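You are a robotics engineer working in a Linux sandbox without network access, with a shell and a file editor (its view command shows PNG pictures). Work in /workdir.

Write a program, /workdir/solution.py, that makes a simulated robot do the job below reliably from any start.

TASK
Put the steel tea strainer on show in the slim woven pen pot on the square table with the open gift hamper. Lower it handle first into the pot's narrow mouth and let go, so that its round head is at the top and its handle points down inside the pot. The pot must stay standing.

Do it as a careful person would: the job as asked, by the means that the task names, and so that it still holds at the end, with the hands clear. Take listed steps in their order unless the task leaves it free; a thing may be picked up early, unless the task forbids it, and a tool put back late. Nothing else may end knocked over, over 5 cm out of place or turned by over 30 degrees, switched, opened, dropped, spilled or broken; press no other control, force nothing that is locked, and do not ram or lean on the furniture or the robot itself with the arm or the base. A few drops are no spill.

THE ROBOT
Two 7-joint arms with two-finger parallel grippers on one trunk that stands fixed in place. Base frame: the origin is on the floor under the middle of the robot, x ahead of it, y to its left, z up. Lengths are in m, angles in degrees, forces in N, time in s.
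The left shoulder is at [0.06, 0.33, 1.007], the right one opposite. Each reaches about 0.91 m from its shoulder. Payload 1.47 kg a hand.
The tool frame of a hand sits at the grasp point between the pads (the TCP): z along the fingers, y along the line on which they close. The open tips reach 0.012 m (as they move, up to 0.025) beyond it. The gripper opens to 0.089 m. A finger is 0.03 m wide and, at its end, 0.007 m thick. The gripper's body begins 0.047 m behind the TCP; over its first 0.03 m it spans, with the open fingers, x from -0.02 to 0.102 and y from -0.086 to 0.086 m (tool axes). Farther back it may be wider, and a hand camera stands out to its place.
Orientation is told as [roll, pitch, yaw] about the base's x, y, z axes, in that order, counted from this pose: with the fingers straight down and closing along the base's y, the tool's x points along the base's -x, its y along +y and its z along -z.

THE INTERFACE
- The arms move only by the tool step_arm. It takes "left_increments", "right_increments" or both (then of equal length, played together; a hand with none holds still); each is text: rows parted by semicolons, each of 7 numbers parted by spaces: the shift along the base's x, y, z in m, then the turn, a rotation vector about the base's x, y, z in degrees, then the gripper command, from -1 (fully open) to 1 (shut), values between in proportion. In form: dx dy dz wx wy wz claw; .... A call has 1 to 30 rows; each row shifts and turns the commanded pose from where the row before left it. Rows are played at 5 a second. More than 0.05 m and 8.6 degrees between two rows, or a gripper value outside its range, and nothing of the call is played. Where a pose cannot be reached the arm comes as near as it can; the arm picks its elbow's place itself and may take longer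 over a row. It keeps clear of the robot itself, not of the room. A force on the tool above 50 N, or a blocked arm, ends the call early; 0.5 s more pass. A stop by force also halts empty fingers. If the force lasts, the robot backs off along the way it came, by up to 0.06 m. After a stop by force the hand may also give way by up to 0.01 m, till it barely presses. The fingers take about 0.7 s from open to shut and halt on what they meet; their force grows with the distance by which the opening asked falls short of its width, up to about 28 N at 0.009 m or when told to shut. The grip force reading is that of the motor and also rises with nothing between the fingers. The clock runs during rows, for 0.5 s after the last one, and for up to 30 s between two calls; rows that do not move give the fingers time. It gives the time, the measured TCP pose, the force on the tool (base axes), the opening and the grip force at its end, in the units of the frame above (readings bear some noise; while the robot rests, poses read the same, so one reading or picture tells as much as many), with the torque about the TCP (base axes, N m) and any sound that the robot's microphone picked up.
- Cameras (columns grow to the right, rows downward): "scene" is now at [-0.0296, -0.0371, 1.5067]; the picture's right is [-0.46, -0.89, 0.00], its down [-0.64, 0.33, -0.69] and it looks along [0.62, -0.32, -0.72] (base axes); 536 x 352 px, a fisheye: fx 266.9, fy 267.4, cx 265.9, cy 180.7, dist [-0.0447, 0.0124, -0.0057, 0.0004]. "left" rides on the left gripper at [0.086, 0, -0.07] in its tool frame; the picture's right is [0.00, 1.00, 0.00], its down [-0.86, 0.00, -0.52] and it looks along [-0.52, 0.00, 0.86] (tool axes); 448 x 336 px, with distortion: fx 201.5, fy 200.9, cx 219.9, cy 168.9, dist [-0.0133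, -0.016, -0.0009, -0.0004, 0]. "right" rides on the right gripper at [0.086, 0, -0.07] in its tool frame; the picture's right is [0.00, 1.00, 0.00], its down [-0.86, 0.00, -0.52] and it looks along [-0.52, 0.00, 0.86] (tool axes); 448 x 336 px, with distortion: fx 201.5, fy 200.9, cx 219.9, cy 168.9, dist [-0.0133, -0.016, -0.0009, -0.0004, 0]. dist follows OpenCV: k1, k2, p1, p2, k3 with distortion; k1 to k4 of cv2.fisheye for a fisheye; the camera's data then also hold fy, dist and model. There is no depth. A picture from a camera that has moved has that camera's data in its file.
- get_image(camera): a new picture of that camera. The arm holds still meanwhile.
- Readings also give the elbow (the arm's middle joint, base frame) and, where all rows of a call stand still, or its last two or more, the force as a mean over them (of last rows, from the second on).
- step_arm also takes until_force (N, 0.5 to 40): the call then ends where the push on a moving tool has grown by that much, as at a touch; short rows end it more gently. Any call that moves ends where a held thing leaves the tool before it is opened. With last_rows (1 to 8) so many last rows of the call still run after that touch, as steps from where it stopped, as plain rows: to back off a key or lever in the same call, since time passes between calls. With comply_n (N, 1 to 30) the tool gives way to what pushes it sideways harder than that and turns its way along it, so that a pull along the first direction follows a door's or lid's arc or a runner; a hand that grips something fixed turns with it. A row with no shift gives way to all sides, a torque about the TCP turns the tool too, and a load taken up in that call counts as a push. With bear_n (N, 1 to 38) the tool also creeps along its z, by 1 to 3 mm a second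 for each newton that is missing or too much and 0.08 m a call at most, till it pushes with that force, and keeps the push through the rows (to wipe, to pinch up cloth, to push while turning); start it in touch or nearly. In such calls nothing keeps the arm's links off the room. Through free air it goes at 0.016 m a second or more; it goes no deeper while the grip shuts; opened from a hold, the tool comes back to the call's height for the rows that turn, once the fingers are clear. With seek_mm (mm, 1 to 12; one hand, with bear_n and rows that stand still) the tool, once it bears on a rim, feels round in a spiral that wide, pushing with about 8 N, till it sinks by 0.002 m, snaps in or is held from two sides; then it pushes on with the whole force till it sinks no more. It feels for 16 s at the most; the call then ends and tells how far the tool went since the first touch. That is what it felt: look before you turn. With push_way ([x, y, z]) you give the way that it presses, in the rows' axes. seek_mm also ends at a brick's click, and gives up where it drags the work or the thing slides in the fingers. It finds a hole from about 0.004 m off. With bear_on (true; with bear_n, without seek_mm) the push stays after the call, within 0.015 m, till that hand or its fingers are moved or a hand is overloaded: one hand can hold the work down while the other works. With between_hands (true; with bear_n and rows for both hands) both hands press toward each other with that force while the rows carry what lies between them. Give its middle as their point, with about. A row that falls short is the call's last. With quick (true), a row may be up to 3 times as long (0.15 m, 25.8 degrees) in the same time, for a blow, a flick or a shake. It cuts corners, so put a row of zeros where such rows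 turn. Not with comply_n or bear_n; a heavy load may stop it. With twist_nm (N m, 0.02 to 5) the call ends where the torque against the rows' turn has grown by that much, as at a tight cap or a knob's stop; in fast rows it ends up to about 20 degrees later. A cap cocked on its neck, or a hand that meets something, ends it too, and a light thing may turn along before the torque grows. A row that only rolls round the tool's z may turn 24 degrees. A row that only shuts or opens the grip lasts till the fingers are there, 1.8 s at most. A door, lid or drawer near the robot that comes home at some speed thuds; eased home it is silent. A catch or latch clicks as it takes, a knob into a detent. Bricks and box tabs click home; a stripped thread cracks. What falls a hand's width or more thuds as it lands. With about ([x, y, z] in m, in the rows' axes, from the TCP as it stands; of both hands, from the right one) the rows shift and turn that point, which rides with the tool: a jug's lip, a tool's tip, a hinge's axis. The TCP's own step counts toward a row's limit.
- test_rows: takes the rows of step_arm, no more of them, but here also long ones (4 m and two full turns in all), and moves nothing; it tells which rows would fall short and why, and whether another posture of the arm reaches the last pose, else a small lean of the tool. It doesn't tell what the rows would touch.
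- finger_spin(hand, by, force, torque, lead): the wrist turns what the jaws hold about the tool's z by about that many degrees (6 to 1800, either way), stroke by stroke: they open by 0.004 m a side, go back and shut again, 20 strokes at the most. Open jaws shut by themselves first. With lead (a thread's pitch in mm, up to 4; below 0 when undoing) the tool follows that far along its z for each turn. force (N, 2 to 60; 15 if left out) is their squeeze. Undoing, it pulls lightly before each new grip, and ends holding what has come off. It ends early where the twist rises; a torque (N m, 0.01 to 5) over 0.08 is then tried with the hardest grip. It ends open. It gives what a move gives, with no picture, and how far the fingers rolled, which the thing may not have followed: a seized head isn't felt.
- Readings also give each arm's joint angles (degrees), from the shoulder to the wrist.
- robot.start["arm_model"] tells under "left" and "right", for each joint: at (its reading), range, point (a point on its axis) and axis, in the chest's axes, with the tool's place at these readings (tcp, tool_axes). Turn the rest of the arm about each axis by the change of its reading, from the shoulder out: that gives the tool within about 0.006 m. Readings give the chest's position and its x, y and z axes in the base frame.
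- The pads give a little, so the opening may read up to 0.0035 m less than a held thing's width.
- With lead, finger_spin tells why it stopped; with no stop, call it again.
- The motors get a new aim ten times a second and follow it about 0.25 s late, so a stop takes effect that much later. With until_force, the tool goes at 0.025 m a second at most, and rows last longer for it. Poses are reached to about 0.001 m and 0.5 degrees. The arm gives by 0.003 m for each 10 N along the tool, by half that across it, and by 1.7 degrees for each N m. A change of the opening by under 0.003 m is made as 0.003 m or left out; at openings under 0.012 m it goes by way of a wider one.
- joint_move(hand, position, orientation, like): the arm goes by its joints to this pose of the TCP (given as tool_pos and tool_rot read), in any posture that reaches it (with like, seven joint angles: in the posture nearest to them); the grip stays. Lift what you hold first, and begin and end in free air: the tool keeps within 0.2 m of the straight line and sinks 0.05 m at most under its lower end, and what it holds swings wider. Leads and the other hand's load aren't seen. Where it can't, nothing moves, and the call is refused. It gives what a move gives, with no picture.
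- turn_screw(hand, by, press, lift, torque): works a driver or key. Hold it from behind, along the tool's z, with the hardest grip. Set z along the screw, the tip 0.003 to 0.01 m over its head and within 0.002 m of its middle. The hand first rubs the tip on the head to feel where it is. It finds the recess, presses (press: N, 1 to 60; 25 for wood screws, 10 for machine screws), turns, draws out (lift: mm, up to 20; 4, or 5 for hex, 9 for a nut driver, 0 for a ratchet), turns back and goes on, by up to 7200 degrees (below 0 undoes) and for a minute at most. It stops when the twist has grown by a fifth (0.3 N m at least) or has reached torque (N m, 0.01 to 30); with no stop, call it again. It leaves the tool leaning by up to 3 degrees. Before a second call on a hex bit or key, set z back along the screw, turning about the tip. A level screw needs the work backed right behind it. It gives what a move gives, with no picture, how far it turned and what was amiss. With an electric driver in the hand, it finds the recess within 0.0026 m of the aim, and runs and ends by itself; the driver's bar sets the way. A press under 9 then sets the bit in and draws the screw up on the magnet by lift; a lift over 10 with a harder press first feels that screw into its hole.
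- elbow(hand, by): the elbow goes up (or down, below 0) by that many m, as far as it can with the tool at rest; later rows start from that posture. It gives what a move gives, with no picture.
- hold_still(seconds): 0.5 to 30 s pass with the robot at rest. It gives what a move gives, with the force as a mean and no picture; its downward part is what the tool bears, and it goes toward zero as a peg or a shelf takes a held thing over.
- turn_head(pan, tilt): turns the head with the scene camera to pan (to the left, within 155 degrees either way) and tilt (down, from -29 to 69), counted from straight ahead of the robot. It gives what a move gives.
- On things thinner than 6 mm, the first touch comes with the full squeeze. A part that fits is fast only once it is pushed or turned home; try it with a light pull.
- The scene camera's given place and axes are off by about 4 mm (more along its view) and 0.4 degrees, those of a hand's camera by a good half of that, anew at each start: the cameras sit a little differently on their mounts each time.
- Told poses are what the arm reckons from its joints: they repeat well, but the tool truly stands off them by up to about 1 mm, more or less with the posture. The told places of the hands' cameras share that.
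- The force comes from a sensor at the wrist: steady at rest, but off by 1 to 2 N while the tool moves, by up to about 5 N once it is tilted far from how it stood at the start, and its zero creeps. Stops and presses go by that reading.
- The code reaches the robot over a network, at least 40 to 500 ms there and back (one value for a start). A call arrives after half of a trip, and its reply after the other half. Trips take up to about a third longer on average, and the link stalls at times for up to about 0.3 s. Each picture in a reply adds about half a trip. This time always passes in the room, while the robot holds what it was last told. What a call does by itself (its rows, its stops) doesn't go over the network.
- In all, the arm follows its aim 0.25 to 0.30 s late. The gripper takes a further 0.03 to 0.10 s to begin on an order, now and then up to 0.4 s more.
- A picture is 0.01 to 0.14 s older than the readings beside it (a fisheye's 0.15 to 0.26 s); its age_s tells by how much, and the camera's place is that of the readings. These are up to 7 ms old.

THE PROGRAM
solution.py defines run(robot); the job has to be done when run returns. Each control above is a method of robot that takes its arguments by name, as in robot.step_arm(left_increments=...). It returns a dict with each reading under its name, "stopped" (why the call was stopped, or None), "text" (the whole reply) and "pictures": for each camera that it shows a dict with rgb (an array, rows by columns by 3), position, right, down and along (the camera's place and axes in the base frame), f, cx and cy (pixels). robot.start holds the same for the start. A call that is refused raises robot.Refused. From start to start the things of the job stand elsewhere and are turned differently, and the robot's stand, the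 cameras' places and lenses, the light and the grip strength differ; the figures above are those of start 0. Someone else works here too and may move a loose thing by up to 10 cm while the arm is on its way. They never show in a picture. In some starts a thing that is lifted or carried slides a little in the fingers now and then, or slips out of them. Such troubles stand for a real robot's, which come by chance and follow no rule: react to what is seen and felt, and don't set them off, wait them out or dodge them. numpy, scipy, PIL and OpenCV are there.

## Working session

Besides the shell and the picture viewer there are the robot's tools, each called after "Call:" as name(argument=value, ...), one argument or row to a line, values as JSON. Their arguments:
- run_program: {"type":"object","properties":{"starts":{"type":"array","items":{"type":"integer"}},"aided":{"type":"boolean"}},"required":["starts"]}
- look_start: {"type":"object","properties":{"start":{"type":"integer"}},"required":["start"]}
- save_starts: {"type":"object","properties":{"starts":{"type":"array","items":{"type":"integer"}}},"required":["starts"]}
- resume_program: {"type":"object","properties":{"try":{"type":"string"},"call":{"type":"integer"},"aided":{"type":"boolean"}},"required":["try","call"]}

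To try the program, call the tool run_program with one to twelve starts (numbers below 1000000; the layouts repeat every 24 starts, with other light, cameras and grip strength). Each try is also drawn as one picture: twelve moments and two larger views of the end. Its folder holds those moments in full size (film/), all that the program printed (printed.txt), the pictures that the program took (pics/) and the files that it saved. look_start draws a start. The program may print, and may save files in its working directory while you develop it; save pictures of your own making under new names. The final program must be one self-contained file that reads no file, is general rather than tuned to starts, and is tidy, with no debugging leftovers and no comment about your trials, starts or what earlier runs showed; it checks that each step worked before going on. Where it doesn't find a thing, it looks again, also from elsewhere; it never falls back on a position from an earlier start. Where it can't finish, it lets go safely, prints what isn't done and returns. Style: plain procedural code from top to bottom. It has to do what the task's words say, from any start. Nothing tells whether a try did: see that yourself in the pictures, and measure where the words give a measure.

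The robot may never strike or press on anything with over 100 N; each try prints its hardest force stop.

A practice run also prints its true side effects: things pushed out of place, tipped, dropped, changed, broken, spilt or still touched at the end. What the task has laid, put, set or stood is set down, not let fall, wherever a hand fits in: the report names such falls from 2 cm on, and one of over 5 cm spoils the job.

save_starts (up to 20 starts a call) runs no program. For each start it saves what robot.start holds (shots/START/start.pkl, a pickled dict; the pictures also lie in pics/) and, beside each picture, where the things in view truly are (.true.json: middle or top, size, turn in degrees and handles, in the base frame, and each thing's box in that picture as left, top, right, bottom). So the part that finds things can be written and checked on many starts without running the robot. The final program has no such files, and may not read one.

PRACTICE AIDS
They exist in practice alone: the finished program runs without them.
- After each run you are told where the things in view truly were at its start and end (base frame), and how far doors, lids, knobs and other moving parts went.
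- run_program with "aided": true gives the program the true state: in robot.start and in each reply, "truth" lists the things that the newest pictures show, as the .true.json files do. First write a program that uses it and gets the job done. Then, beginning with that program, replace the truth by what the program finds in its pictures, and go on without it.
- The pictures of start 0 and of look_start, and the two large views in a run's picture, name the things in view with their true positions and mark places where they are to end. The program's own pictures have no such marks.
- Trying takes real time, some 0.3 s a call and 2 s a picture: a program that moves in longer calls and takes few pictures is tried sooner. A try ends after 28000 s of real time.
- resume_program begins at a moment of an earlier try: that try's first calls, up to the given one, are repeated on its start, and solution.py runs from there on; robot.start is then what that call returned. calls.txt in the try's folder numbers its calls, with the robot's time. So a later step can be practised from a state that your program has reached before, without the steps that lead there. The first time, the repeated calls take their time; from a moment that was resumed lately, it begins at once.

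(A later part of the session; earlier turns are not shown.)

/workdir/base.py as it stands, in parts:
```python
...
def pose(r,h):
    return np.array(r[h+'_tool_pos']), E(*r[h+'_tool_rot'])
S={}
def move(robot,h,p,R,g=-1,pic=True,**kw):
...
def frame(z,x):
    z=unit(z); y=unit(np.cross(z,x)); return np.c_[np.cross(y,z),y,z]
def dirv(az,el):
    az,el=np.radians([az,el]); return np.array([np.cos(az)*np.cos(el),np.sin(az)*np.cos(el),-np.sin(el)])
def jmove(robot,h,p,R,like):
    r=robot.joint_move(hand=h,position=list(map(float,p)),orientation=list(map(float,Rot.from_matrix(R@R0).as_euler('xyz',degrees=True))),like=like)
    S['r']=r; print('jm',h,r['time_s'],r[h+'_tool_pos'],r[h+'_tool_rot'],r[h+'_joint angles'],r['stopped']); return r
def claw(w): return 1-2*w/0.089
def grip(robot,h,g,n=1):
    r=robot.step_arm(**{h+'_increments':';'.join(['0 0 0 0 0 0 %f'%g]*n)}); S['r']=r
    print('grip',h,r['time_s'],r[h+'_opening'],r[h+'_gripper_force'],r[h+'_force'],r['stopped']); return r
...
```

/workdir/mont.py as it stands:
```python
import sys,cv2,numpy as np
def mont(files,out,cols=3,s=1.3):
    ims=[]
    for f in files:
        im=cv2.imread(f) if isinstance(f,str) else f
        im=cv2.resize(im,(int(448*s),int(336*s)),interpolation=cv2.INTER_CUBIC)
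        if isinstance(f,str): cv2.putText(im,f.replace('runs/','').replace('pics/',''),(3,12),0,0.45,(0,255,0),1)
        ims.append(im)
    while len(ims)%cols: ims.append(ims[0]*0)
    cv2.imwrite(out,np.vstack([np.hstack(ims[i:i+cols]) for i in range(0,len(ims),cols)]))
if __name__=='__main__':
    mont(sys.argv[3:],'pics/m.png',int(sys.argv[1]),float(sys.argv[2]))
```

View /workdir/pics/m.png

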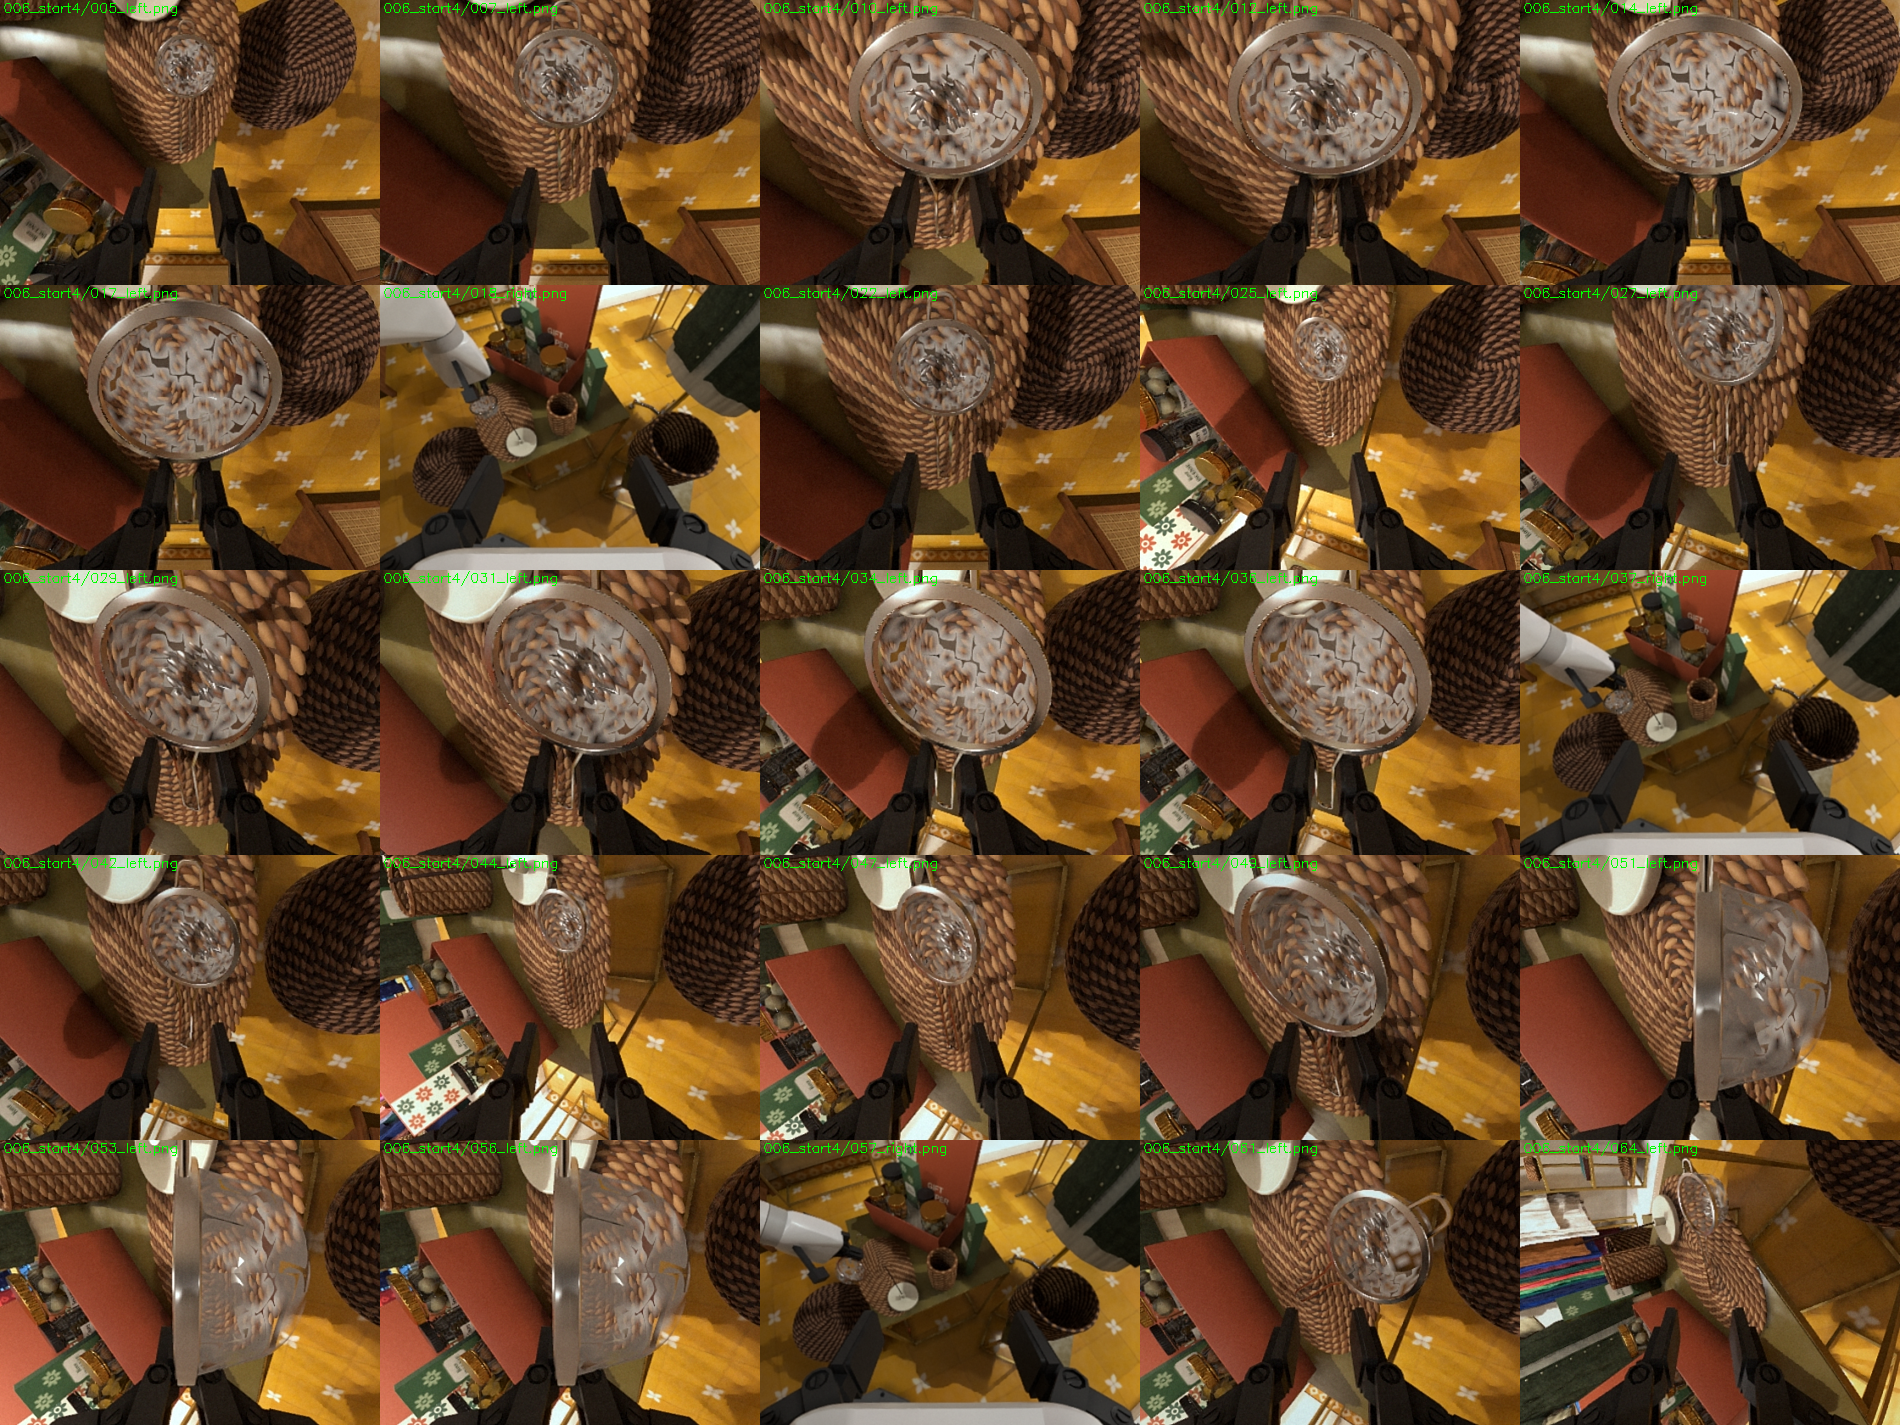

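```bash
cd /workdir; cat > aid.py <<'E'
from scipy.optimize import least_squares
OBJ=np.array([[-np.cos(np.radians(14)),0,-np.sin(np.radians(14))],[0,-1,0],[-np.sin(np.radians(14)),0,np.cos(np.radians(14))]]).T
def true_pose(t,guess=None):
    """ring centre and frame (h, s, n) from a truth record"""
    c=np.array(t['centre']); hd=np.array(t['handles'][0])-c
    def res(w):
        R=Rot.from_rotvec(w).as_matrix()
        r=list((R@[-0.0405,0,-0.0098]-hd)/0.0006)
        r.append((np.degrees(np.arccos(np.clip(R[2,2],-1,1)))-t['tilt'])/0.5)
        r.append((np.abs(R[2])@t['size']-np.ptp(t['foot_top_z']))/0.001)
        a=np.radians(t['yaw']); r.append((R[1,0]*np.cos(a)-R[0,0]*np.sin(a))/0.008 if abs(R[2,0])<0.9 else 0)
        if guess is not None: r+=list(Rot.from_matrix(R@OBJ@guess.T).as_rotvec()/0.5)
        return r
    inits=[Rot.from_matrix(guess@OBJ.T).as_rotvec()] if guess is not None else []
    inits+=[Rot.from_euler('xz',[a,t['yaw']],degrees=True).as_rotvec() for a in (5,70,-70,170)]
    best=min((least_squares(res,w) for w in inits),key=lambda s:s.cost)
    R=Rot.from_rotvec(best.x).as_matrix()
    return c+R@[0.045,0,0.011],R@OBJ
E
cat base.py aid.py > solution.py; cat >> solution.py <<'E'
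LOG=[]
def shot(robot,cam,tag):
    x=robot.get_image(camera=cam); T={t['name']:t for t in x['truth']}
    r=S.get('r',robot.start)
    LOG.append(dict(tag=tag,cam=cam,pic=x['pictures'][cam],truth=x['truth'],left=pose(r,'left'),right=pose(r,'right'),lo=r['left_opening'],ro=r['right_opening']))
    pickle.dump(LOG,open('log.pkl','wb'))
    S.setdefault('T',{}).update(T); return T
def slack(h,p,R):
    Sh=np.array([.06,.33 if h=='left' else -.33,1.007]); d=p-0.2468*R[:,2]-Sh; a=d@R[:,2]; b=np.linalg.norm(d-a*R[:,2])
    return 0.6488-np.hypot(a,b-0.0765)
def inhand(hand,tag,guess):
    t=S['r'].get('truth'); t=[x for x in t if x['name']=='tea strainer']
    if not t: print('  no truth',tag); return
    H,F=true_pose(t[0],guess); p,R=pose(S['r'],hand)
    print('  INHAND',tag,hand,np.round(R.T@(H-p),4),'h',np.round(R.T@F[:,0],2),'n',np.round(R.T@F[:,2],2),'world',np.round(H,3))
    return H,F
UP=np.array([0,0,1.])
def run(robot):
    r=robot.start
    S['T']={t['name']:t for t in r['truth']}
    jmove(robot,'left',[0.55,0.25,1.0],frame(dirv(-20,50),UP),[-20,30,30,110,-40,30,40])
    jmove(robot,'right',[0.55,-0.2,1.0],frame(dirv(20,50),UP),[-20,30,30,110,-40,30,40])
    shot(robot,'left','ready');shot(robot,'right','ready')
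    lean=50
    def grasp():
        H,F=true_pose(S['T']['tea strainer']); h=F[:,0]; yaw=np.degrees(np.arctan2(h[1],h[0]))
        R=frame(dirv(yaw-90,90-lean),dirv(yaw,0)); return H,F,H+0.06*h-0.015*R[:,2]+0.002*R[:,1]*np.sign(R[2,1]),R
    H,F,p,R=grasp()
    Rv=frame(dirv(-25,45),UP)
    move(robot,'left',H+0.03*F[:,0]+[-0.04,0.02,0.12],Rv,pic=False); shot(robot,'left','hover')
    for d,w in ((0.08,0.089),(0.03,0.03),(0.0,0.03)):
        for k in range(3):
            H,F,p,R=grasp(); print('slack',slack('left',p,R))
            move(robot,'left',p-d*R[:,2],R,g=claw(w),pic=False,**({'until_force':3} if d==0 else {})); shot(robot,'left','pre%.2f'%d)
            if np.linalg.norm(grasp()[2]-p)<0.004: break
            print('MOVED',np.round(grasp()[2]-p,3))
    grip(robot,'left',1); Fg=frame(R[:,1]*np.sign(R[2,1]),R[:,0])
    inhand('left','gripped',Fg)
    p,R=pose(S['r'],'left')
    move(robot,'left',p+[0,0,0.06],R,g=1,pic=False); shot(robot,'left','lifted'); H,F=inhand('left','lifted',Fg)
    p,R=pose(S['r'],'left'); rel=R.T@(H-p),R.T@F
    X=H.copy(); X[2]=0.85
    Fh=frame(dirv(45,0),-UP); RR=frame(dirv(45,33),UP)
    while slack('right',X,RR)<0.03: X-=0.01*dirv(45,0)
    RL=Fh@rel[1].T; pL=X-RL@rel[0]
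    move(robot,'left',p+[0,0,0.07],R,g=1,pic=False); inhand('left','up',F)
    move(robot,'left',pL,RL,g=1,pic=False); shot(robot,'left','present'); H,F=inhand('left','present',Fh)
    move(robot,'right',X-0.17*dirv(45,0)+[0,0,0.03],frame(dirv(45,10),UP),pic=False); shot(robot,'right','see'); H,F=inhand('left','see',F)
    for d in (0.07,0):
        h,s,n=F.T; z=h*np.cos(np.radians(57))+n*np.sin(np.radians(57)); RR=frame(z,-h)
        move(robot,'right',H-(d+0.004)*z,RR,pic=False); shot(robot,'right','take%.2f'%d); H,F=inhand('left','take',F)
    grip(robot,'right',1); inhand('right','both',F)
    grip(robot,'left',claw(0.04)); inhand('right','released',F)
    move(robot,'left',pL-0.08*RL[:,2],RL,g=claw(0.04),pic=False); shot(robot,'left','backed'); shot(robot,'right','held'); H,F=inhand('right','held',F)
    p,R=pose(S['r'],'right'); rel=R.T@(H-p),R.T@F
    P=np.array(S['T']['woven pen pot']['centre']); P[2]=0.745
    az=np.degrees(np.arctan2(P[1]+.33,P[0]-.06)); Fp=frame(dirv(az,0),-UP)
    move(robot,'right',p+[0,0,0.07],R,g=1,pic=False)
    for d in (0.17,0.145,0.09,0.03):
        for k in range(3):
            P=np.array(S['T']['woven pen pot']['centre']); P[2]=0.745
            R=Fp@rel[1].T; p=P+[0,0,d]-R@rel[0]
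            move(robot,'right',p,R,g=1,pic=False)
            if d==0.17 and k==0:
                Ro=frame(dirv(-50,5),UP); po=P-0.25*dirv(-50,0)+[0,0,0.13]
                move(robot,'left',pose(S['r'],'left')[0]+[0,0,0.1],pose(S['r'],'left')[1],pic=False)
                move(robot,'left',po+[0,0,0.05],frame(dirv(-50,5),dirv(40,0)),pic=False)
                move(robot,'left',po,Ro,pic=False)
            shot(robot,'left','obs%.3f'%d); shot(robot,'right','over%.3f'%d); H,F=inhand('right','over',Fp)
            p,R=pose(S['r'],'right'); rel=R.T@(H-p),R.T@F
            if np.linalg.norm(S['T']['woven pen pot']['centre'][:2]-P[:2])<0.003: break
            print('POT MOVED',np.round(S['T']['woven pen pot']['centre'][:2]-P[:2],3))
    grip(robot,'right',claw(0.085)); shot(robot,'right','open')
    move(robot,'right',p-0.1*R[:,2]+[0,0,0.02],R,g=claw(0.085),pic=False); shot(robot,'right','end'); shot(robot,'left','end')
    print(S['T']['tea strainer'],S['T']['woven pen pot'])
E
```

```text
(no output)
```

Call:
run_program(
  starts=[3,11],
  aided=true,
)

```text
start 3: the program ran to its end; ended at 56 s after 50 calls; force stops 0; side effects: none; picture: runs/007_start3/film.png
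truly, at the start (base frame, m): tea strainer middle [0.694, 0.058, 0.65], turned -135.0 degrees; woven pen pot middle [0.712, -0.165, 0.683], turned 53.0 degrees; agarbatti stick middle [0.635, -0.065, 0.712], turned -135.0 degrees; oval woven mat middle [0.684, 0.023, 0.623], turned -135.0 degrees; incense holder middle [0.629, -0.071, 0.641], turned -135.0 degrees
truly, at the end (base frame, m): tea strainer middle [0.713, -0.164, 0.72], turned -157.0 degrees; woven pen pot middle [0.712, -0.165, 0.682], turned 53.0 degrees; agarbatti stick middle [0.635, -0.065, 0.712], turned -135.0 degrees; incense box middle [0.793, -0.218, 0.737], turned -143.0 degrees; incense holder middle [0.629, -0.072, 0.641], turned -135.0 degrees; snack jar middle [0.856, -0.09, 0.726], turned -146.0 degrees; oval woven mat middle [0.685, 0.022, 0.623], turned -135.0 degrees; spice jar middle [0.912, -0.044, 0.725], turned -154.0 degrees; snack jar middle [0.872, 0.036, 0.718], turned -162.0 degrees; snack jar middle [0.887, 0.113, 0.717], turned -170.0 degrees; incense box middle [0.941, 0.012, 0.756], turned -115.0 degrees; hamper insert middle [0.898, 0.0, 0.654], turned -102.0 degrees; hamper box middle [0.925, -0.005, 0.672], turned -102.0 degrees; display table middle [0.836, -0.044, 0.31], turned -135.0 degrees; hamper lid middle [1.014, -0.024, 0.763], turned -102.0 degrees; snack jar middle [0.951, 0.079, 0.736], turned -178.0 degrees
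 0.01  0.54] n [ 0.54 -0.01  0.84] world [0.673 0.021 0.838]
left 35.9 [0.5899, 0.1032, 0.825] [-1.1, -69.7, -43.7] [28.4, 23.8, -13.7, 132.0, 141.8, 51.8, 21.2] None err 0.0001 0.4 0.04 [-4.1, -2.2, 2.0]
  INHAND held right [0.0003 0.     0.0043] h [-0.84  0.01  0.54] n [ 0.54 -0.01  0.84] world [0.673 0.021 0.838]
right 37.6 [0.6707, 0.0178, 0.9107] [-39.7, 49.2, -168.3] [153.3, -55.0, -117.4, 110.0, -0.7, -6.1, -27.8] None err 0.0006 0.0 0.0645 [-0.2, 2.0, -0.5]
right 39.8 [0.7086, -0.1665, 0.917] [-1.0, 57.5, -167.8] [169.5, -32.2, -144.5, 119.7, 31.3, -30.9, -38.7] None err 0.0007 0.4 0.0645 [0.6, 1.0, -1.2]
left 41.4 [0.5895, 0.1028, 0.925] [-1.3, -69.7, -43.5] [29.1, 8.5, -12.7, 132.7, 133.4, 38.9, 31.2] None err 0.0008 0.1 0.0889 [-4.6, -2.0, 2.5]
left 45.0 [0.552, 0.026, 0.9249] [85.0, 0.2, -139.9] [37.2, 12.9, -14.7, 138.7, 148.5, 61.2, -72.7] None err 0.0009 0.2 0.0889 [-4.5, -2.7, 2.9]
left 48.4 [0.5507, 0.026, 0.8755] [-2.5, 84.9, 127.5] [48.6, 23.0, -26.2, 138.6, 152.2, 71.0, -161.8] None err 0.0009 0.2 0.0889 [-4.5, -2.4, 3.0]
  INHAND over right [-0.0004  0.0007  0.0039] h [-0.84 -0.01  0.55] n [0.53 0.25 0.81] world [ 0.712 -0.166  0.914]
right 50.0 [0.7094, -0.1661, 0.8927] [1.3, 56.7, -150.1] [149.3, -41.2, -130.2, 120.8, 8.7, -23.6, -43.2] None err 0.0006 0.3 0.0645 [0.4, 1.5, -1.1]
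  INHAND over right [-0.0009  0.0005  0.0029] h [-0.83  0.    0.55] n [0.55 0.04 0.83] world [ 0.711 -0.166  0.89 ]
right 51.5 [0.7096, -0.1651, 0.8374] [0.1, 56.5, -163.8] [164.6, -46.8, -140.0, 117.6, 22.6, -38.1, -42.8] None err 0.0004 0.4 0.0645 [0.9, 1.3, -1.5]
  INHAND over right [-0.0005  0.0002  0.003 ] h [-0.84  0.01  0.55] n [0.55 0.03 0.83] world [ 0.712 -0.165  0.835]
right 53.1 [0.7101, -0.1646, 0.777] [-0.9, 56.7, -164.5] [163.0, -59.2, -138.1, 113.6, 17.6, -43.8, -46.4] None err 0.0009 0.2 0.0645 [0.7, 0.9, -1.2]
  INHAND over right [-0.0015  0.0008  0.0025] h [-0.83 -0.01  0.56] n [0.53 0.3  0.79] world [ 0.712 -0.165  0.774]
grip right 54.4 0.0851 0.0 [0.7, 0.9, -0.9] None
right 56.1 [0.63, -0.1889, 0.8513] [-0.8, 56.7, -164.5] [149.9, -41.3, -128.0, 136.8, 20.4, -46.6, -41.9] None err 0.0007 0.1 0.0851 [0.6, 0.8, -0.9]
{'name': 'tea strainer', 'centre': [0.713, -0.164, 0.72], 'size': [0.184, 0.065, 0.047], 'yaw': -157.0, 'tilt': 73, 'foot_top_z': [0.625, 0.816], 'handles': [[0.716, -0.163, 0.679]]} {'name': 'woven pen pot', 'centre': [0.712, -0.165, 0.682], 'size': [0.074, 0.072, 0.125], 'yaw': 53.0, 'tilt': 0, 'foot_top_z': [0.62, 0.745]}

start 11: the program ran to its end; ended at 77 s after 50 calls; force stops 0; side effects: none; picture: runs/007_start11/film.png
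truly, at the start (base frame, m): tea strainer middle [0.822, 0.027, 0.65], turned -135.0 degrees; woven pen pot middle [0.868, -0.167, 0.683], turned -135.0 degrees; agarbatti stick middle [0.762, -0.096, 0.712], turned -135.0 degrees; incense holder middle [0.756, -0.102, 0.641], turned -135.0 degrees
truly, at the end (base frame, m): tea strainer middle [0.87, -0.167, 0.72], turned -161.0 degrees; woven pen pot middle [0.868, -0.167, 0.682], turned -135.0 degrees; agarbatti stick middle [0.762, -0.096, 0.712], turned -135.0 degrees; incense box middle [0.921, -0.249, 0.737], turned -143.0 degrees; incense holder middle [0.756, -0.103, 0.641], turned -135.0 degrees; snack jar middle [0.983, -0.121, 0.726], turned -146.0 degrees; oval woven mat middle [0.812, -0.009, 0.623], turned -135.0 degrees; spice jar middle [1.039, -0.075, 0.725], turned -154.0 degrees; snack jar middle [1.0, 0.005, 0.718], turned -162.0 degrees; incense box middle [1.068, -0.019, 0.756], turned -115.0 degrees; hamper insert middle [1.026, -0.031, 0.654], turned -102.0 degrees; snack jar middle [1.014, 0.082, 0.717], turned -170.0 degrees; hamper box middle [1.052, -0.037, 0.672], turned -102.0 degrees; hamper lid middle [1.141, -0.055, 0.763], turned -102.0 degrees; display table middle [0.963, -0.075, 0.31], turned -135.0 degrees; snack jar middle [1.078, 0.048, 0.736], turned -178.0 degrees
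0004 0.0043] h [-0.84  0.01  0.54] n [0.54 0.   0.84] world [0.78  0.01  0.848]
left 47.8 [0.7162, 0.0736, 0.8243] [1.4, -67.7, -45.6] [16.4, 40.1, -0.1, 101.1, 132.9, 36.1, 29.2] None err 0.0015 0.4 0.0399 [0.4, 1.0, 0.4]
  INHAND held right [0.0011 0.0013 0.0041] h [-0.84  0.    0.55] n [0.55 0.09 0.83] world [0.78  0.009 0.848]
right 50.6 [0.7769, 0.0076, 0.9204] [-2.0, 56.9, -143.3] [156.4, -80.4, -102.5, 78.3, -104.3, 26.1, 32.8] None err 0.0010 0.0 0.0639 [0.4, -1.0, 0.6]
right 53.1 [0.864, -0.167, 0.9159] [0.0, 56.8, -163.7] [149.8, -79.4, -105.1, 70.4, -111.8, 30.0, 45.2] None err 0.0004 0.4 0.0636 [0.1, -0.2, 0.4]
left 55.0 [0.7163, 0.0735, 0.9248] [1.2, -67.6, -45.5] [15.9, 28.8, 2.0, 102.6, 122.2, 28.7, 42.1] None err 0.0006 0.1 0.0888 [0.5, 1.0, 0.4]
left 58.9 [0.7081, 0.024, 0.9249] [85.0, 0.0, -140.3] [29.1, 34.5, -14.0, 106.0, 139.1, 56.6, -58.3] None err 0.0010 0.3 0.0888 [0.3, 1.0, 0.3]
left 62.6 [0.7064, 0.0237, 0.876] [-1.6, 85.2, 128.5] [41.3, 43.4, -28.2, 106.5, 147.0, 65.7, -146.1] None err 0.0016 0.3 0.0888 [0.7, 1.2, 0.1]
  INHAND over right [0.001  0.0008 0.005 ] h [-0.84  0.01  0.55] n [0.54 0.09 0.83] world [ 0.869 -0.167  0.914]
right 65.1 [0.8636, -0.1671, 0.8911] [-1.0, 56.9, -164.6] [150.1, -81.6, -106.2, 69.7, -114.5, 28.2, 47.0] None err 0.0010 0.1 0.0636 [0.0, -0.1, 0.5]
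  INHAND over right [0.0008 0.0008 0.0044] h [-0.84  0.02  0.54] n [0.54 0.08 0.84] world [ 0.868 -0.167  0.889]
right 67.7 [0.8634, -0.1675, 0.8376] [-1.0, 56.9, -164.5] [151.6, -86.6, -108.4, 66.6, -120.8, 25.0, 50.4] None err 0.0009 0.5 0.0636 [0.4, 0.0, 0.4]
  INHAND over right [0.0012 0.0003 0.0041] h [-0.83  0.02  0.55] n [ 0.54 -0.13  0.83] world [ 0.867 -0.167  0.836]
right 70.5 [0.8644, -0.1666, 0.7762] [-2.7, 56.8, -178.3] [156.1, -90.0, -110.7, 64.1, -138.0, 33.5, 74.4] None err 0.0007 0.3 0.0636 [0.1, 0.5, 0.4]
  INHAND over right [ 0.0009 -0.0006  0.0048] h [-0.84  0.03  0.55] n [ 0.54 -0.13  0.83] world [ 0.869 -0.166  0.774]
grip right 73.0 0.0843 0.1 [0.2, 0.4, 0.6] None
right 75.5 [0.7799, -0.1742, 0.8502] [-2.7, 56.8, -178.2] [139.3, -74.8, -107.5, 96.7, -137.3, 43.9, 84.2] None err 0.0014 0.1 0.0843 [0.4, 0.2, 0.6]
{'name': 'tea strainer', 'centre': [0.87, -0.167, 0.72], 'size': [0.184, 0.065, 0.047], 'yaw': -161.0, 'tilt': 72, 'foot_top_z': [0.624, 0.816], 'handles': [[0.872, -0.165, 0.679]]} {'name': 'woven pen pot', 'centre': [0.868, -0.167, 0.682], 'size': [0.074, 0.072, 0.125], 'yaw': -135.0, 'tilt': 0, 'foot_top_z': [0.62, 0.745]}
```

```bash
cd /workdir; head -28 runs/007_start11/printed.txt | cut -c1-170; head -2 runs/007_start3/printed.txt; ls runs/007_start11;  python3 mont.py 5 0.85 $(ls runs/007_start11/pics/*t.png | tail -n +3 | head -25)
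```

```text
jm left 3.5 [0.55, 0.2499, 0.9998] [0.1, 39.9, 160.1] [33.2, -17.6, -24.7, 145.8, 5.5, 11.2, -18.1] None
jm right 7.2 [0.5502, -0.2004, 0.9994] [-0.2, 40.0, -160.3] [30.1, -14.5, -15.7, 144.5, 2.0, 9.7, -8.2] None
left 12.2 [0.771, 0.0361, 0.773] [0.0, 45.1, 155.2] [45.3, 62.5, -26.8, 75.1, 93.1, 11.4, -71.2] None err 0.0009 0.2 0.0888 [0.1, 0.6, 0.3]
slack 0.014628085436401261
left 16.3 [0.7803, 0.0861, 0.7102] [50.0, 0.2, -135.0] [26.5, 65.1, -14.7, 72.6, 106.1, 28.6, -23.9] None err 0.0015 0.2 0.0888 [0.3, 0.6, 0.7]
slack 0.014628085436401261
left 18.4 [0.8082, 0.0594, 0.6772] [50.1, -0.2, -135.2] [26.4, 78.1, -15.8, 55.1, 100.6, 27.3, -13.5] None err 0.0006 0.3 0.0297 [0.3, 0.9, 0.4]
slack 0.014628085436401261
left 21.4 [0.8242, 0.045, 0.6597] [50.2, -0.2, -135.1] [26.0, 88.6, -18.8, 39.9, 95.0, 27.1, -2.7] stopped in row 2 (left hand): the force on the tool changed by as much 
grip left 23.8 0.0033 24.8 [0.1, 0.3, 1.6] None
  INHAND gripped left [-0.0563 -0.0011 -0.0068] h [0.93 0.   0.37] n [-0.01  1.    0.01] world [0.78  0.009 0.664]
left 25.4 [0.8236, 0.0454, 0.7196] [50.1, -0.2, -135.2] [27.6, 76.4, -18.0, 52.7, 93.8, 28.0, -4.0] None err 0.0012 0.3 0.0033 [0.2, 0.7, -0.1]
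  INHAND lifted left [-0.0563 -0.0006 -0.0079] h [ 0.93 -0.    0.38] n [0.   1.   0.01] world [0.779 0.01  0.724]
left 27.6 [0.824, 0.0449, 0.7894] [50.2, -0.2, -135.1] [29.3, 66.5, -19.5, 60.5, 89.2, 29.6, 0.3] None err 0.0007 0.1 0.0033 [0.3, 0.5, 0.2]
  INHAND up left [-0.057  -0.0004 -0.0079] h [ 0.93 -0.    0.38] n [0.   1.   0.01] world [0.779 0.009 0.794]
left 31.6 [0.769, 0.0211, 0.7949] [0.4, -67.8, -45.1] [20.4, 54.9, -0.2, 80.1, 130.7, 30.4, 35.4] None err 0.0009 0.2 0.0033 [0.2, 0.8, 0.3]
  INHAND present left [-0.0568 -0.0001 -0.0074] h [ 0.93 -0.    0.37] n [0.   1.   0.01] world [0.779 0.011 0.85 ]
right 35.0 [0.6591, -0.1097, 0.8796] [0.7, 80.0, -134.4] [129.3, -83.5, -110.5, 126.9, -21.3, -32.0, -67.7] None err 0.0005 0.2 0.0888 [0.2, -1.5, 1.6]
  INHAND see left [-0.0567  0.     -0.0076] h [ 0.93 -0.01  0.37] n [0. 1. 0.] world [0.779 0.011 0.85 ]
right 37.5 [0.735, -0.0327, 0.8927] [-1.2, 57.0, -136.0] [162.3, -51.5, -129.2, 101.9, 13.4, -9.8, -56.6] None err 0.0022 0.2 0.0888 [-0.2, -1.1, 1.1]
  INHAND take left [-0.0563 -0.0007 -0.0065] h [0.93 0.   0.36] n [-0.05  0.99  0.12] world [0.779 0.01  0.849]
right 41.8 [0.7768, 0.0075, 0.8501] [-2.0, 56.9, -143.5] [158.1, -86.1, -106.8, 75.3, -112.3, 21.4, 37.3] None err 0.0015 0.2 0.0888 [0.1, -1.1, 1.0]
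  INHAND take left [-0.0562  0.0001 -0.0074] h [ 0.93 -0.    0.37] n [-0.04  0.99  0.12] world [0.779 0.012 0.849]
grip right 44.5 0.0639 27.9 [-2.5, -0.2, 1.9] None
  INHAND both right [0.002  0.0014 0.0051] h [-0.84  0.    0.54] n [ 0.5  -0.33  0.8 ] world [0.781 0.011 0.849]
grip left 46.0 0.0399 0.1 [0.7, 0.9, 0.6] None
  INHAND released right [0.0013 0.0004 0.0043] h [-0.84  0.01  0.54] n [0.54 0.   0.84] world [0.78  0.01  0.848]
left 47.8 [0.7162, 0.0736, 0.8243] [1.4, -67.7, -45.6] [16.4, 40.1, -0.1, 101.1, 132.9, 36.1, 29.2] None err 0.0015 0.4 0.0399 [0.4, 1.0, 0.4]
jm left 3.5 [0.5495, 0.2503, 0.9996] [0.2, 39.9, 160.3] [34.4, -17.9, -26.2, 146.0, 4.1, 11.2, -16.9] None
jm right 6.9 [0.5498, -0.1998, 0.9996] [-0.2, 40.0, -160.0] [29.6, -14.6, -15.0, 144.6, 2.9, 9.7, -9.0] None
calls.txt
film
film.png
log.pkl
pics
printed.txt
solution.py
```

View /workdir/pics/m.png

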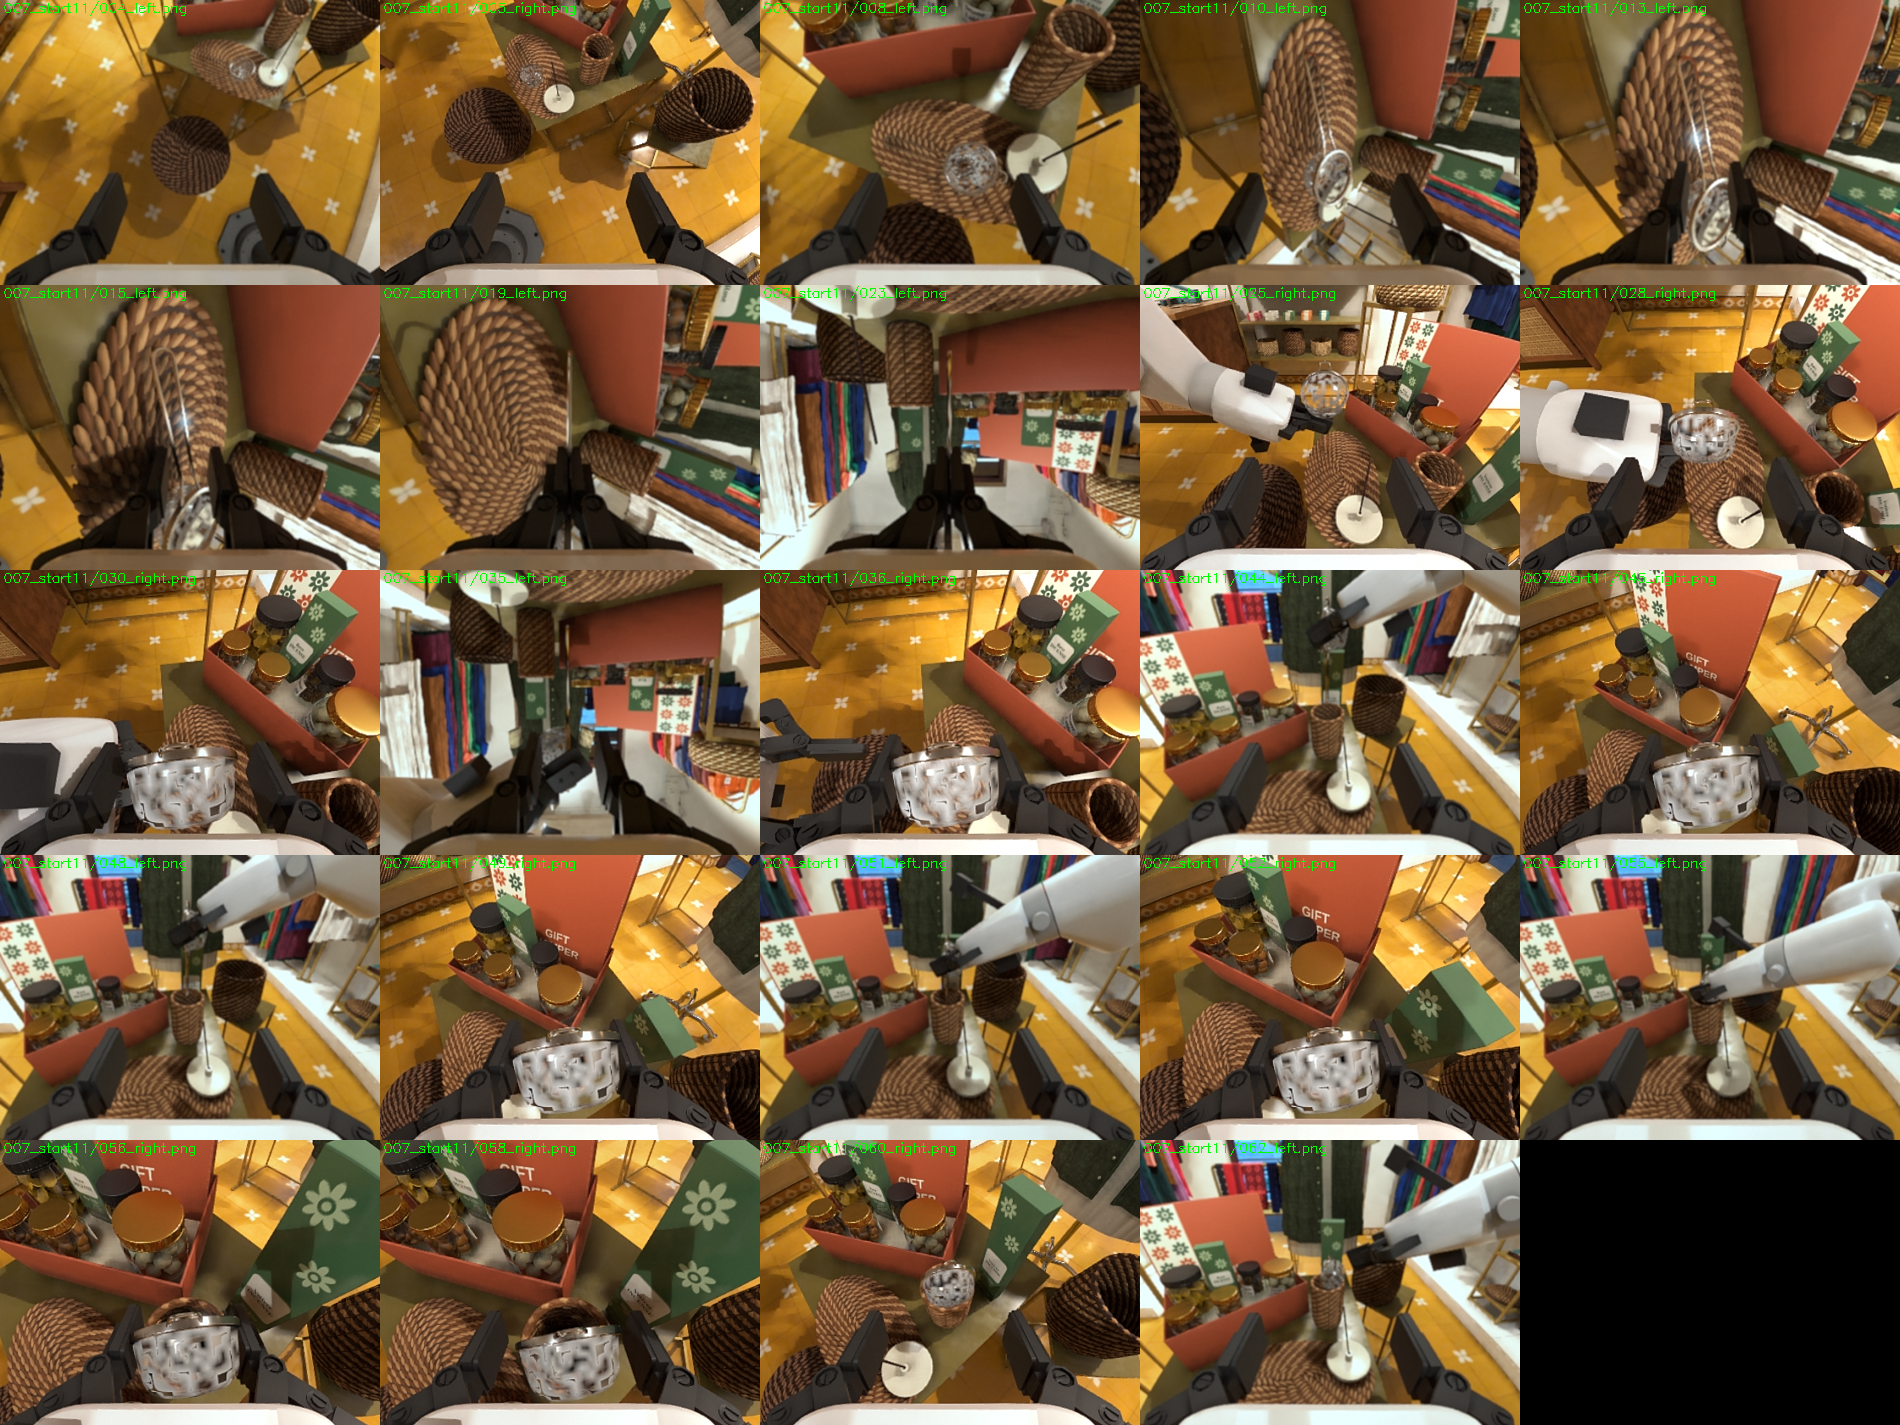

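```bash
cd /workdir; python3 - <<'E'
s=open('base.py').read()
s=s.replace("S={}\n","S={}\nimport builtins\ndef print(*a):\n    with open('log.txt','a') as f: builtins.print(*a,file=f)\n")
open('base.py','w').write(s)
t=open('solution.py').read(); t=t[t.index('LOG=[]'):]
t=t.replace("jmove(robot,'right',[0.55,-0.2,1.0],frame(dirv(20,50),UP),[-20,30,30,110,-40,30,40])","jmove(robot,'right',[0.62,-0.2,0.98],frame(dirv(20,60),UP),[-20,30,30,100,-40,30,40])")
t=t.replace("jmove(robot,'left',[0.55,0.25,1.0],frame(dirv(-20,50),UP)","jmove(robot,'left',[0.62,0.2,0.98],frame(dirv(-20,60),UP)")
t=t.replace("    print(S['T']['tea strainer'],","    builtins.print(S['T']['tea strainer']['tilt'],S['T']['tea strainer']['foot_top_z'])\n    print(S['T']['tea strainer'],")
open('aided1.py','w').write(t)
E
cat base.py aid.py aided1.py > solution.py
```

```text
(no output)
```

Call:
run_program(
  starts=[2,8,9,21,14,23],
  aided=true,
)

```text
start 2: the program ran to its end; ended at 69 s after 52 calls; force stops 0; side effects: none; picture: runs/008_start2/film.png
truly, at the start (base frame, m): tea strainer middle [0.8, 0.048, 0.65], turned -135.0 degrees; woven pen pot middle [0.823, -0.172, 0.683], turned -175.0 degrees
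truly, at the end (base frame, m): tea strainer middle [0.824, -0.172, 0.72], turned -155.0 degrees; woven pen pot middle [0.823, -0.172, 0.682], turned -175.0 degrees; agarbatti stick middle [0.741, -0.075, 0.712], turned -135.0 degrees; incense box middle [0.899, -0.228, 0.737], turned -143.0 degrees; incense holder middle [0.735, -0.081, 0.641], turned -135.0 degrees; snack jar middle [0.962, -0.1, 0.726], turned -146.0 degrees; oval woven mat middle [0.791, 0.012, 0.623], turned -135.0 degrees; spice jar middle [1.018, -0.053, 0.725], turned -154.0 degrees; snack jar middle [0.979, 0.026, 0.718], turned -162.0 degrees; snack jar middle [0.993, 0.103, 0.717], turned -170.0 degrees; incense box middle [1.047, 0.002, 0.756], turned -115.0 degrees; hamper insert middle [1.005, -0.01, 0.654], turned -102.0 degrees; hamper box middle [1.031, -0.015, 0.672], turned -102.0 degrees; display table middle [0.942, -0.054, 0.31], turned -135.0 degrees; hamper lid middle [1.12, -0.034, 0.763], turned -102.0 degrees; snack jar middle [1.057, 0.069, 0.736], turned -178.0 degrees
72 [0.625, 0.816]

start 8: the program ran to its end; ended at 69 s after 50 calls; force stops 0; side effects: none; picture: runs/008_start8/film.png
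truly, at the start (base frame, m): tea strainer middle [0.803, -0.025, 0.65], turned -135.0 degrees; woven pen pot middle [0.849, -0.219, 0.683], turned -135.0 degrees; agarbatti stick middle [0.743, -0.148, 0.712], turned -135.0 degrees
truly, at the end (base frame, m): tea strainer middle [0.85, -0.218, 0.72], turned -170.0 degrees; woven pen pot middle [0.849, -0.219, 0.682], turned -135.0 degrees; agarbatti stick middle [0.743, -0.148, 0.712], turned -135.0 degrees; incense box middle [0.902, -0.3, 0.737], turned -143.0 degrees; incense holder middle [0.737, -0.154, 0.641], turned -135.0 degrees; snack jar middle [0.964, -0.173, 0.726], turned -146.0 degrees; oval woven mat middle [0.793, -0.06, 0.623], turned -135.0 degrees; spice jar middle [1.02, -0.126, 0.725], turned -154.0 degrees; snack jar middle [0.981, -0.046, 0.718], turned -162.0 degrees; incense box middle [1.049, -0.071, 0.756], turned -115.0 degrees; snack jar middle [0.995, 0.03, 0.717], turned -170.0 degrees; hamper insert middle [1.007, -0.083, 0.654], turned -102.0 degrees; hamper box middle [1.033, -0.088, 0.672], turned -102.0 degrees; hamper lid middle [1.122, -0.107, 0.763], turned -102.0 degrees; display table middle [0.944, -0.126, 0.31], turned -135.0 degrees; snack jar middle [1.059, -0.004, 0.736], turned -178.0 degrees
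73 [0.625, 0.816]

start 9: the program ran to its end; ended at 64 s after 50 calls; force stops 0; side effects: none; picture: runs/008_start9/film.png
truly, at the start (base frame, m): tea strainer middle [0.837, 0.201, 0.65], turned -135.0 degrees; woven pen pot middle [0.867, -0.01, 0.683], turned -179.0 degrees; agarbatti stick middle [0.778, 0.078, 0.712], turned -135.0 degrees
truly, at the end (base frame, m): tea strainer middle [0.866, -0.01, 0.721], turned 178.0 degrees; woven pen pot middle [0.867, -0.01, 0.682], turned -179.0 degrees; agarbatti stick middle [0.778, 0.078, 0.712], turned -135.0 degrees; incense box middle [0.936, -0.075, 0.737], turned -143.0 degrees; incense holder middle [0.772, 0.071, 0.641], turned -135.0 degrees; snack jar middle [0.999, 0.053, 0.726], turned -146.0 degrees; oval woven mat middle [0.828, 0.165, 0.623], turned -135.0 degrees; spice jar middle [1.055, 0.099, 0.725], turned -154.0 degrees; snack jar middle [1.015, 0.179, 0.718], turned -162.0 degrees; incense box middle [1.084, 0.154, 0.756], turned -115.0 degrees; snack jar middle [1.029, 0.256, 0.717], turned -170.0 degrees; hamper insert middle [1.041, 0.143, 0.654], turned -102.0 degrees; hamper box middle [1.068, 0.137, 0.672], turned -102.0 degrees; display table middle [0.979, 0.099, 0.31], turned -135.0 degrees; hamper lid middle [1.156, 0.119, 0.763], turned -102.0 degrees; snack jar middle [1.094, 0.222, 0.736], turned -178.0 degrees
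75 [0.625, 0.816]

start 21: the program ran to its end; ended at 59 s after 50 calls; force stops 0; side effects: none; picture: runs/008_start21/film.png
truly, at the start (base frame, m): tea strainer middle [0.605, 0.314, 0.65], turned -135.0 degrees; woven pen pot middle [0.604, 0.076, 0.683], turned -141.0 degrees; agarbatti stick middle [0.546, 0.191, 0.712], turned -135.0 degrees; incense box middle [0.704, 0.038, 0.737], turned -143.0 degrees; oval woven mat middle [0.595, 0.279, 0.623], turned -135.0 degrees; snack jar middle [0.783, 0.292, 0.718], turned -162.0 degrees; snack jar middle [0.798, 0.369, 0.717], turned -170.0 degrees; incense holder middle [0.539, 0.185, 0.641], turned -135.0 degrees; snack jar middle [0.767, 0.166, 0.726], turned -146.0 degrees; incense box middle [0.852, 0.268, 0.756], turned -115.0 degrees; snack jar middle [0.862, 0.335, 0.736], turned -178.0 degrees; spice jar middle [0.823, 0.212, 0.725], turned -154.0 degrees
truly, at the end (base frame, m): tea strainer middle [0.603, 0.078, 0.721], turned -152.0 degrees; woven pen pot middle [0.604, 0.076, 0.682], turned -141.0 degrees; incense box middle [0.704, 0.038, 0.737], turned -143.0 degrees; agarbatti stick middle [0.546, 0.191, 0.712], turned -136.0 degrees; incense holder middle [0.54, 0.184, 0.641], turned -136.0 degrees; oval woven mat middle [0.597, 0.278, 0.623], turned -136.0 degrees; snack jar middle [0.767, 0.166, 0.726], turned -146.0 degrees; spice jar middle [0.823, 0.212, 0.725], turned -154.0 degrees; snack jar middle [0.783, 0.292, 0.718], turned -162.0 degrees; snack jar middle [0.798, 0.369, 0.717], turned -170.0 degrees; hamper insert middle [0.809, 0.256, 0.654], turned -102.0 degrees; incense box middle [0.852, 0.268, 0.756], turned -115.0 degrees; hamper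 box middle [0.836, 0.25, 0.672], turned -102.0 degrees; display table middle [0.747, 0.212, 0.31], turned -135.0 degrees; hamper lid middle [0.924, 0.232, 0.763], turned -102.0 degrees; snack jar middle [0.862, 0.335, 0.736], turned -178.0 degrees
74 [0.625, 0.816]

start 14: the program ran to its end; ended at 66 s after 50 calls; force stops 0; side effects: none; picture: runs/008_start14/film.png
truly, at the start (base frame, m): tea strainer middle [0.694, -0.013, 0.65], turned -135.0 degrees; woven pen pot middle [0.706, -0.243, 0.683], turned -140.0 degrees; agarbatti stick middle [0.635, -0.136, 0.712], turned -135.0 degrees; incense box middle [0.793, -0.288, 0.737], turned -143.0 degrees; incense holder middle [0.629, -0.142, 0.641], turned -135.0 degrees; oval woven mat middle [0.684, -0.048, 0.623], turned -135.0 degrees
truly, at the end (base frame, m): tea strainer middle [0.706, -0.244, 0.721], turned -167.0 degrees; woven pen pot middle [0.706, -0.243, 0.682], turned -140.0 degrees; agarbatti stick middle [0.635, -0.136, 0.712], turned -135.0 degrees; incense box middle [0.793, -0.288, 0.737], turned -143.0 degrees; incense holder middle [0.629, -0.142, 0.641], turned -135.0 degrees; snack jar middle [0.856, -0.161, 0.726], turned -146.0 degrees; oval woven mat middle [0.685, -0.049, 0.623], turned -135.0 degrees; spice jar middle [0.912, -0.114, 0.725], turned -154.0 degrees; snack jar middle [0.872, -0.034, 0.718], turned -162.0 degrees; incense box middle [0.941, -0.059, 0.756], turned -115.0 degrees; hamper insert middle [0.898, -0.071, 0.654], turned -102.0 degrees; snack jar middle [0.887, 0.042, 0.717], turned -170.0 degrees; hamper box middle [0.925, -0.076, 0.672], turned -102.0 degrees; display table middle [0.836, -0.114, 0.31], turned -135.0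 degrees; hamper lid middle [1.014, -0.095, 0.763], turned -102.0 degrees; snack jar middle [0.951, 0.008, 0.736], turned -178.0 degrees
75 [0.625, 0.817]

start 23: the program ran to its end; ended at 66 s after 52 calls; force stops 0; side effects: none; picture: runs/008_start23/film.png
truly, at the start (base frame, m): tea strainer middle [0.816, 0.103, 0.65], turned -135.0 degrees; woven pen pot middle [0.865, -0.112, 0.683], turned -68.0 degrees
truly, at the end (base frame, m): tea strainer middle [0.865, -0.112, 0.721], turned -160.0 degrees; woven pen pot middle [0.865, -0.112, 0.682], turned -68.0 degrees; agarbatti stick middle [0.757, -0.02, 0.712], turned -135.0 degrees; incense box middle [0.915, -0.172, 0.737], turned -143.0 degrees; incense holder middle [0.75, -0.026, 0.641], turned -135.0 degrees; snack jar middle [0.977, -0.045, 0.726], turned -146.0 degrees; oval woven mat middle [0.806, 0.068, 0.623], turned -135.0 degrees; spice jar middle [1.033, 0.002, 0.725], turned -154.0 degrees; snack jar middle [0.994, 0.082, 0.718], turned -162.0 degrees; incense box middle [1.062, 0.057, 0.756], turned -115.0 degrees; snack jar middle [1.008, 0.158, 0.717], turned -170.0 degrees; hamper insert middle [1.02, 0.045, 0.654], turned -102.0 degrees; hamper box middle [1.047, 0.04, 0.672], turned -102.0 degrees; hamper lid middle [1.135, 0.021, 0.763], turned -102.0 degrees; display table middle [0.957, 0.002, 0.31], turned -135.0 degrees; snack jar middle [1.073, 0.124, 0.736], turned -178.0 degrees
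74 [0.625, 0.816]
```

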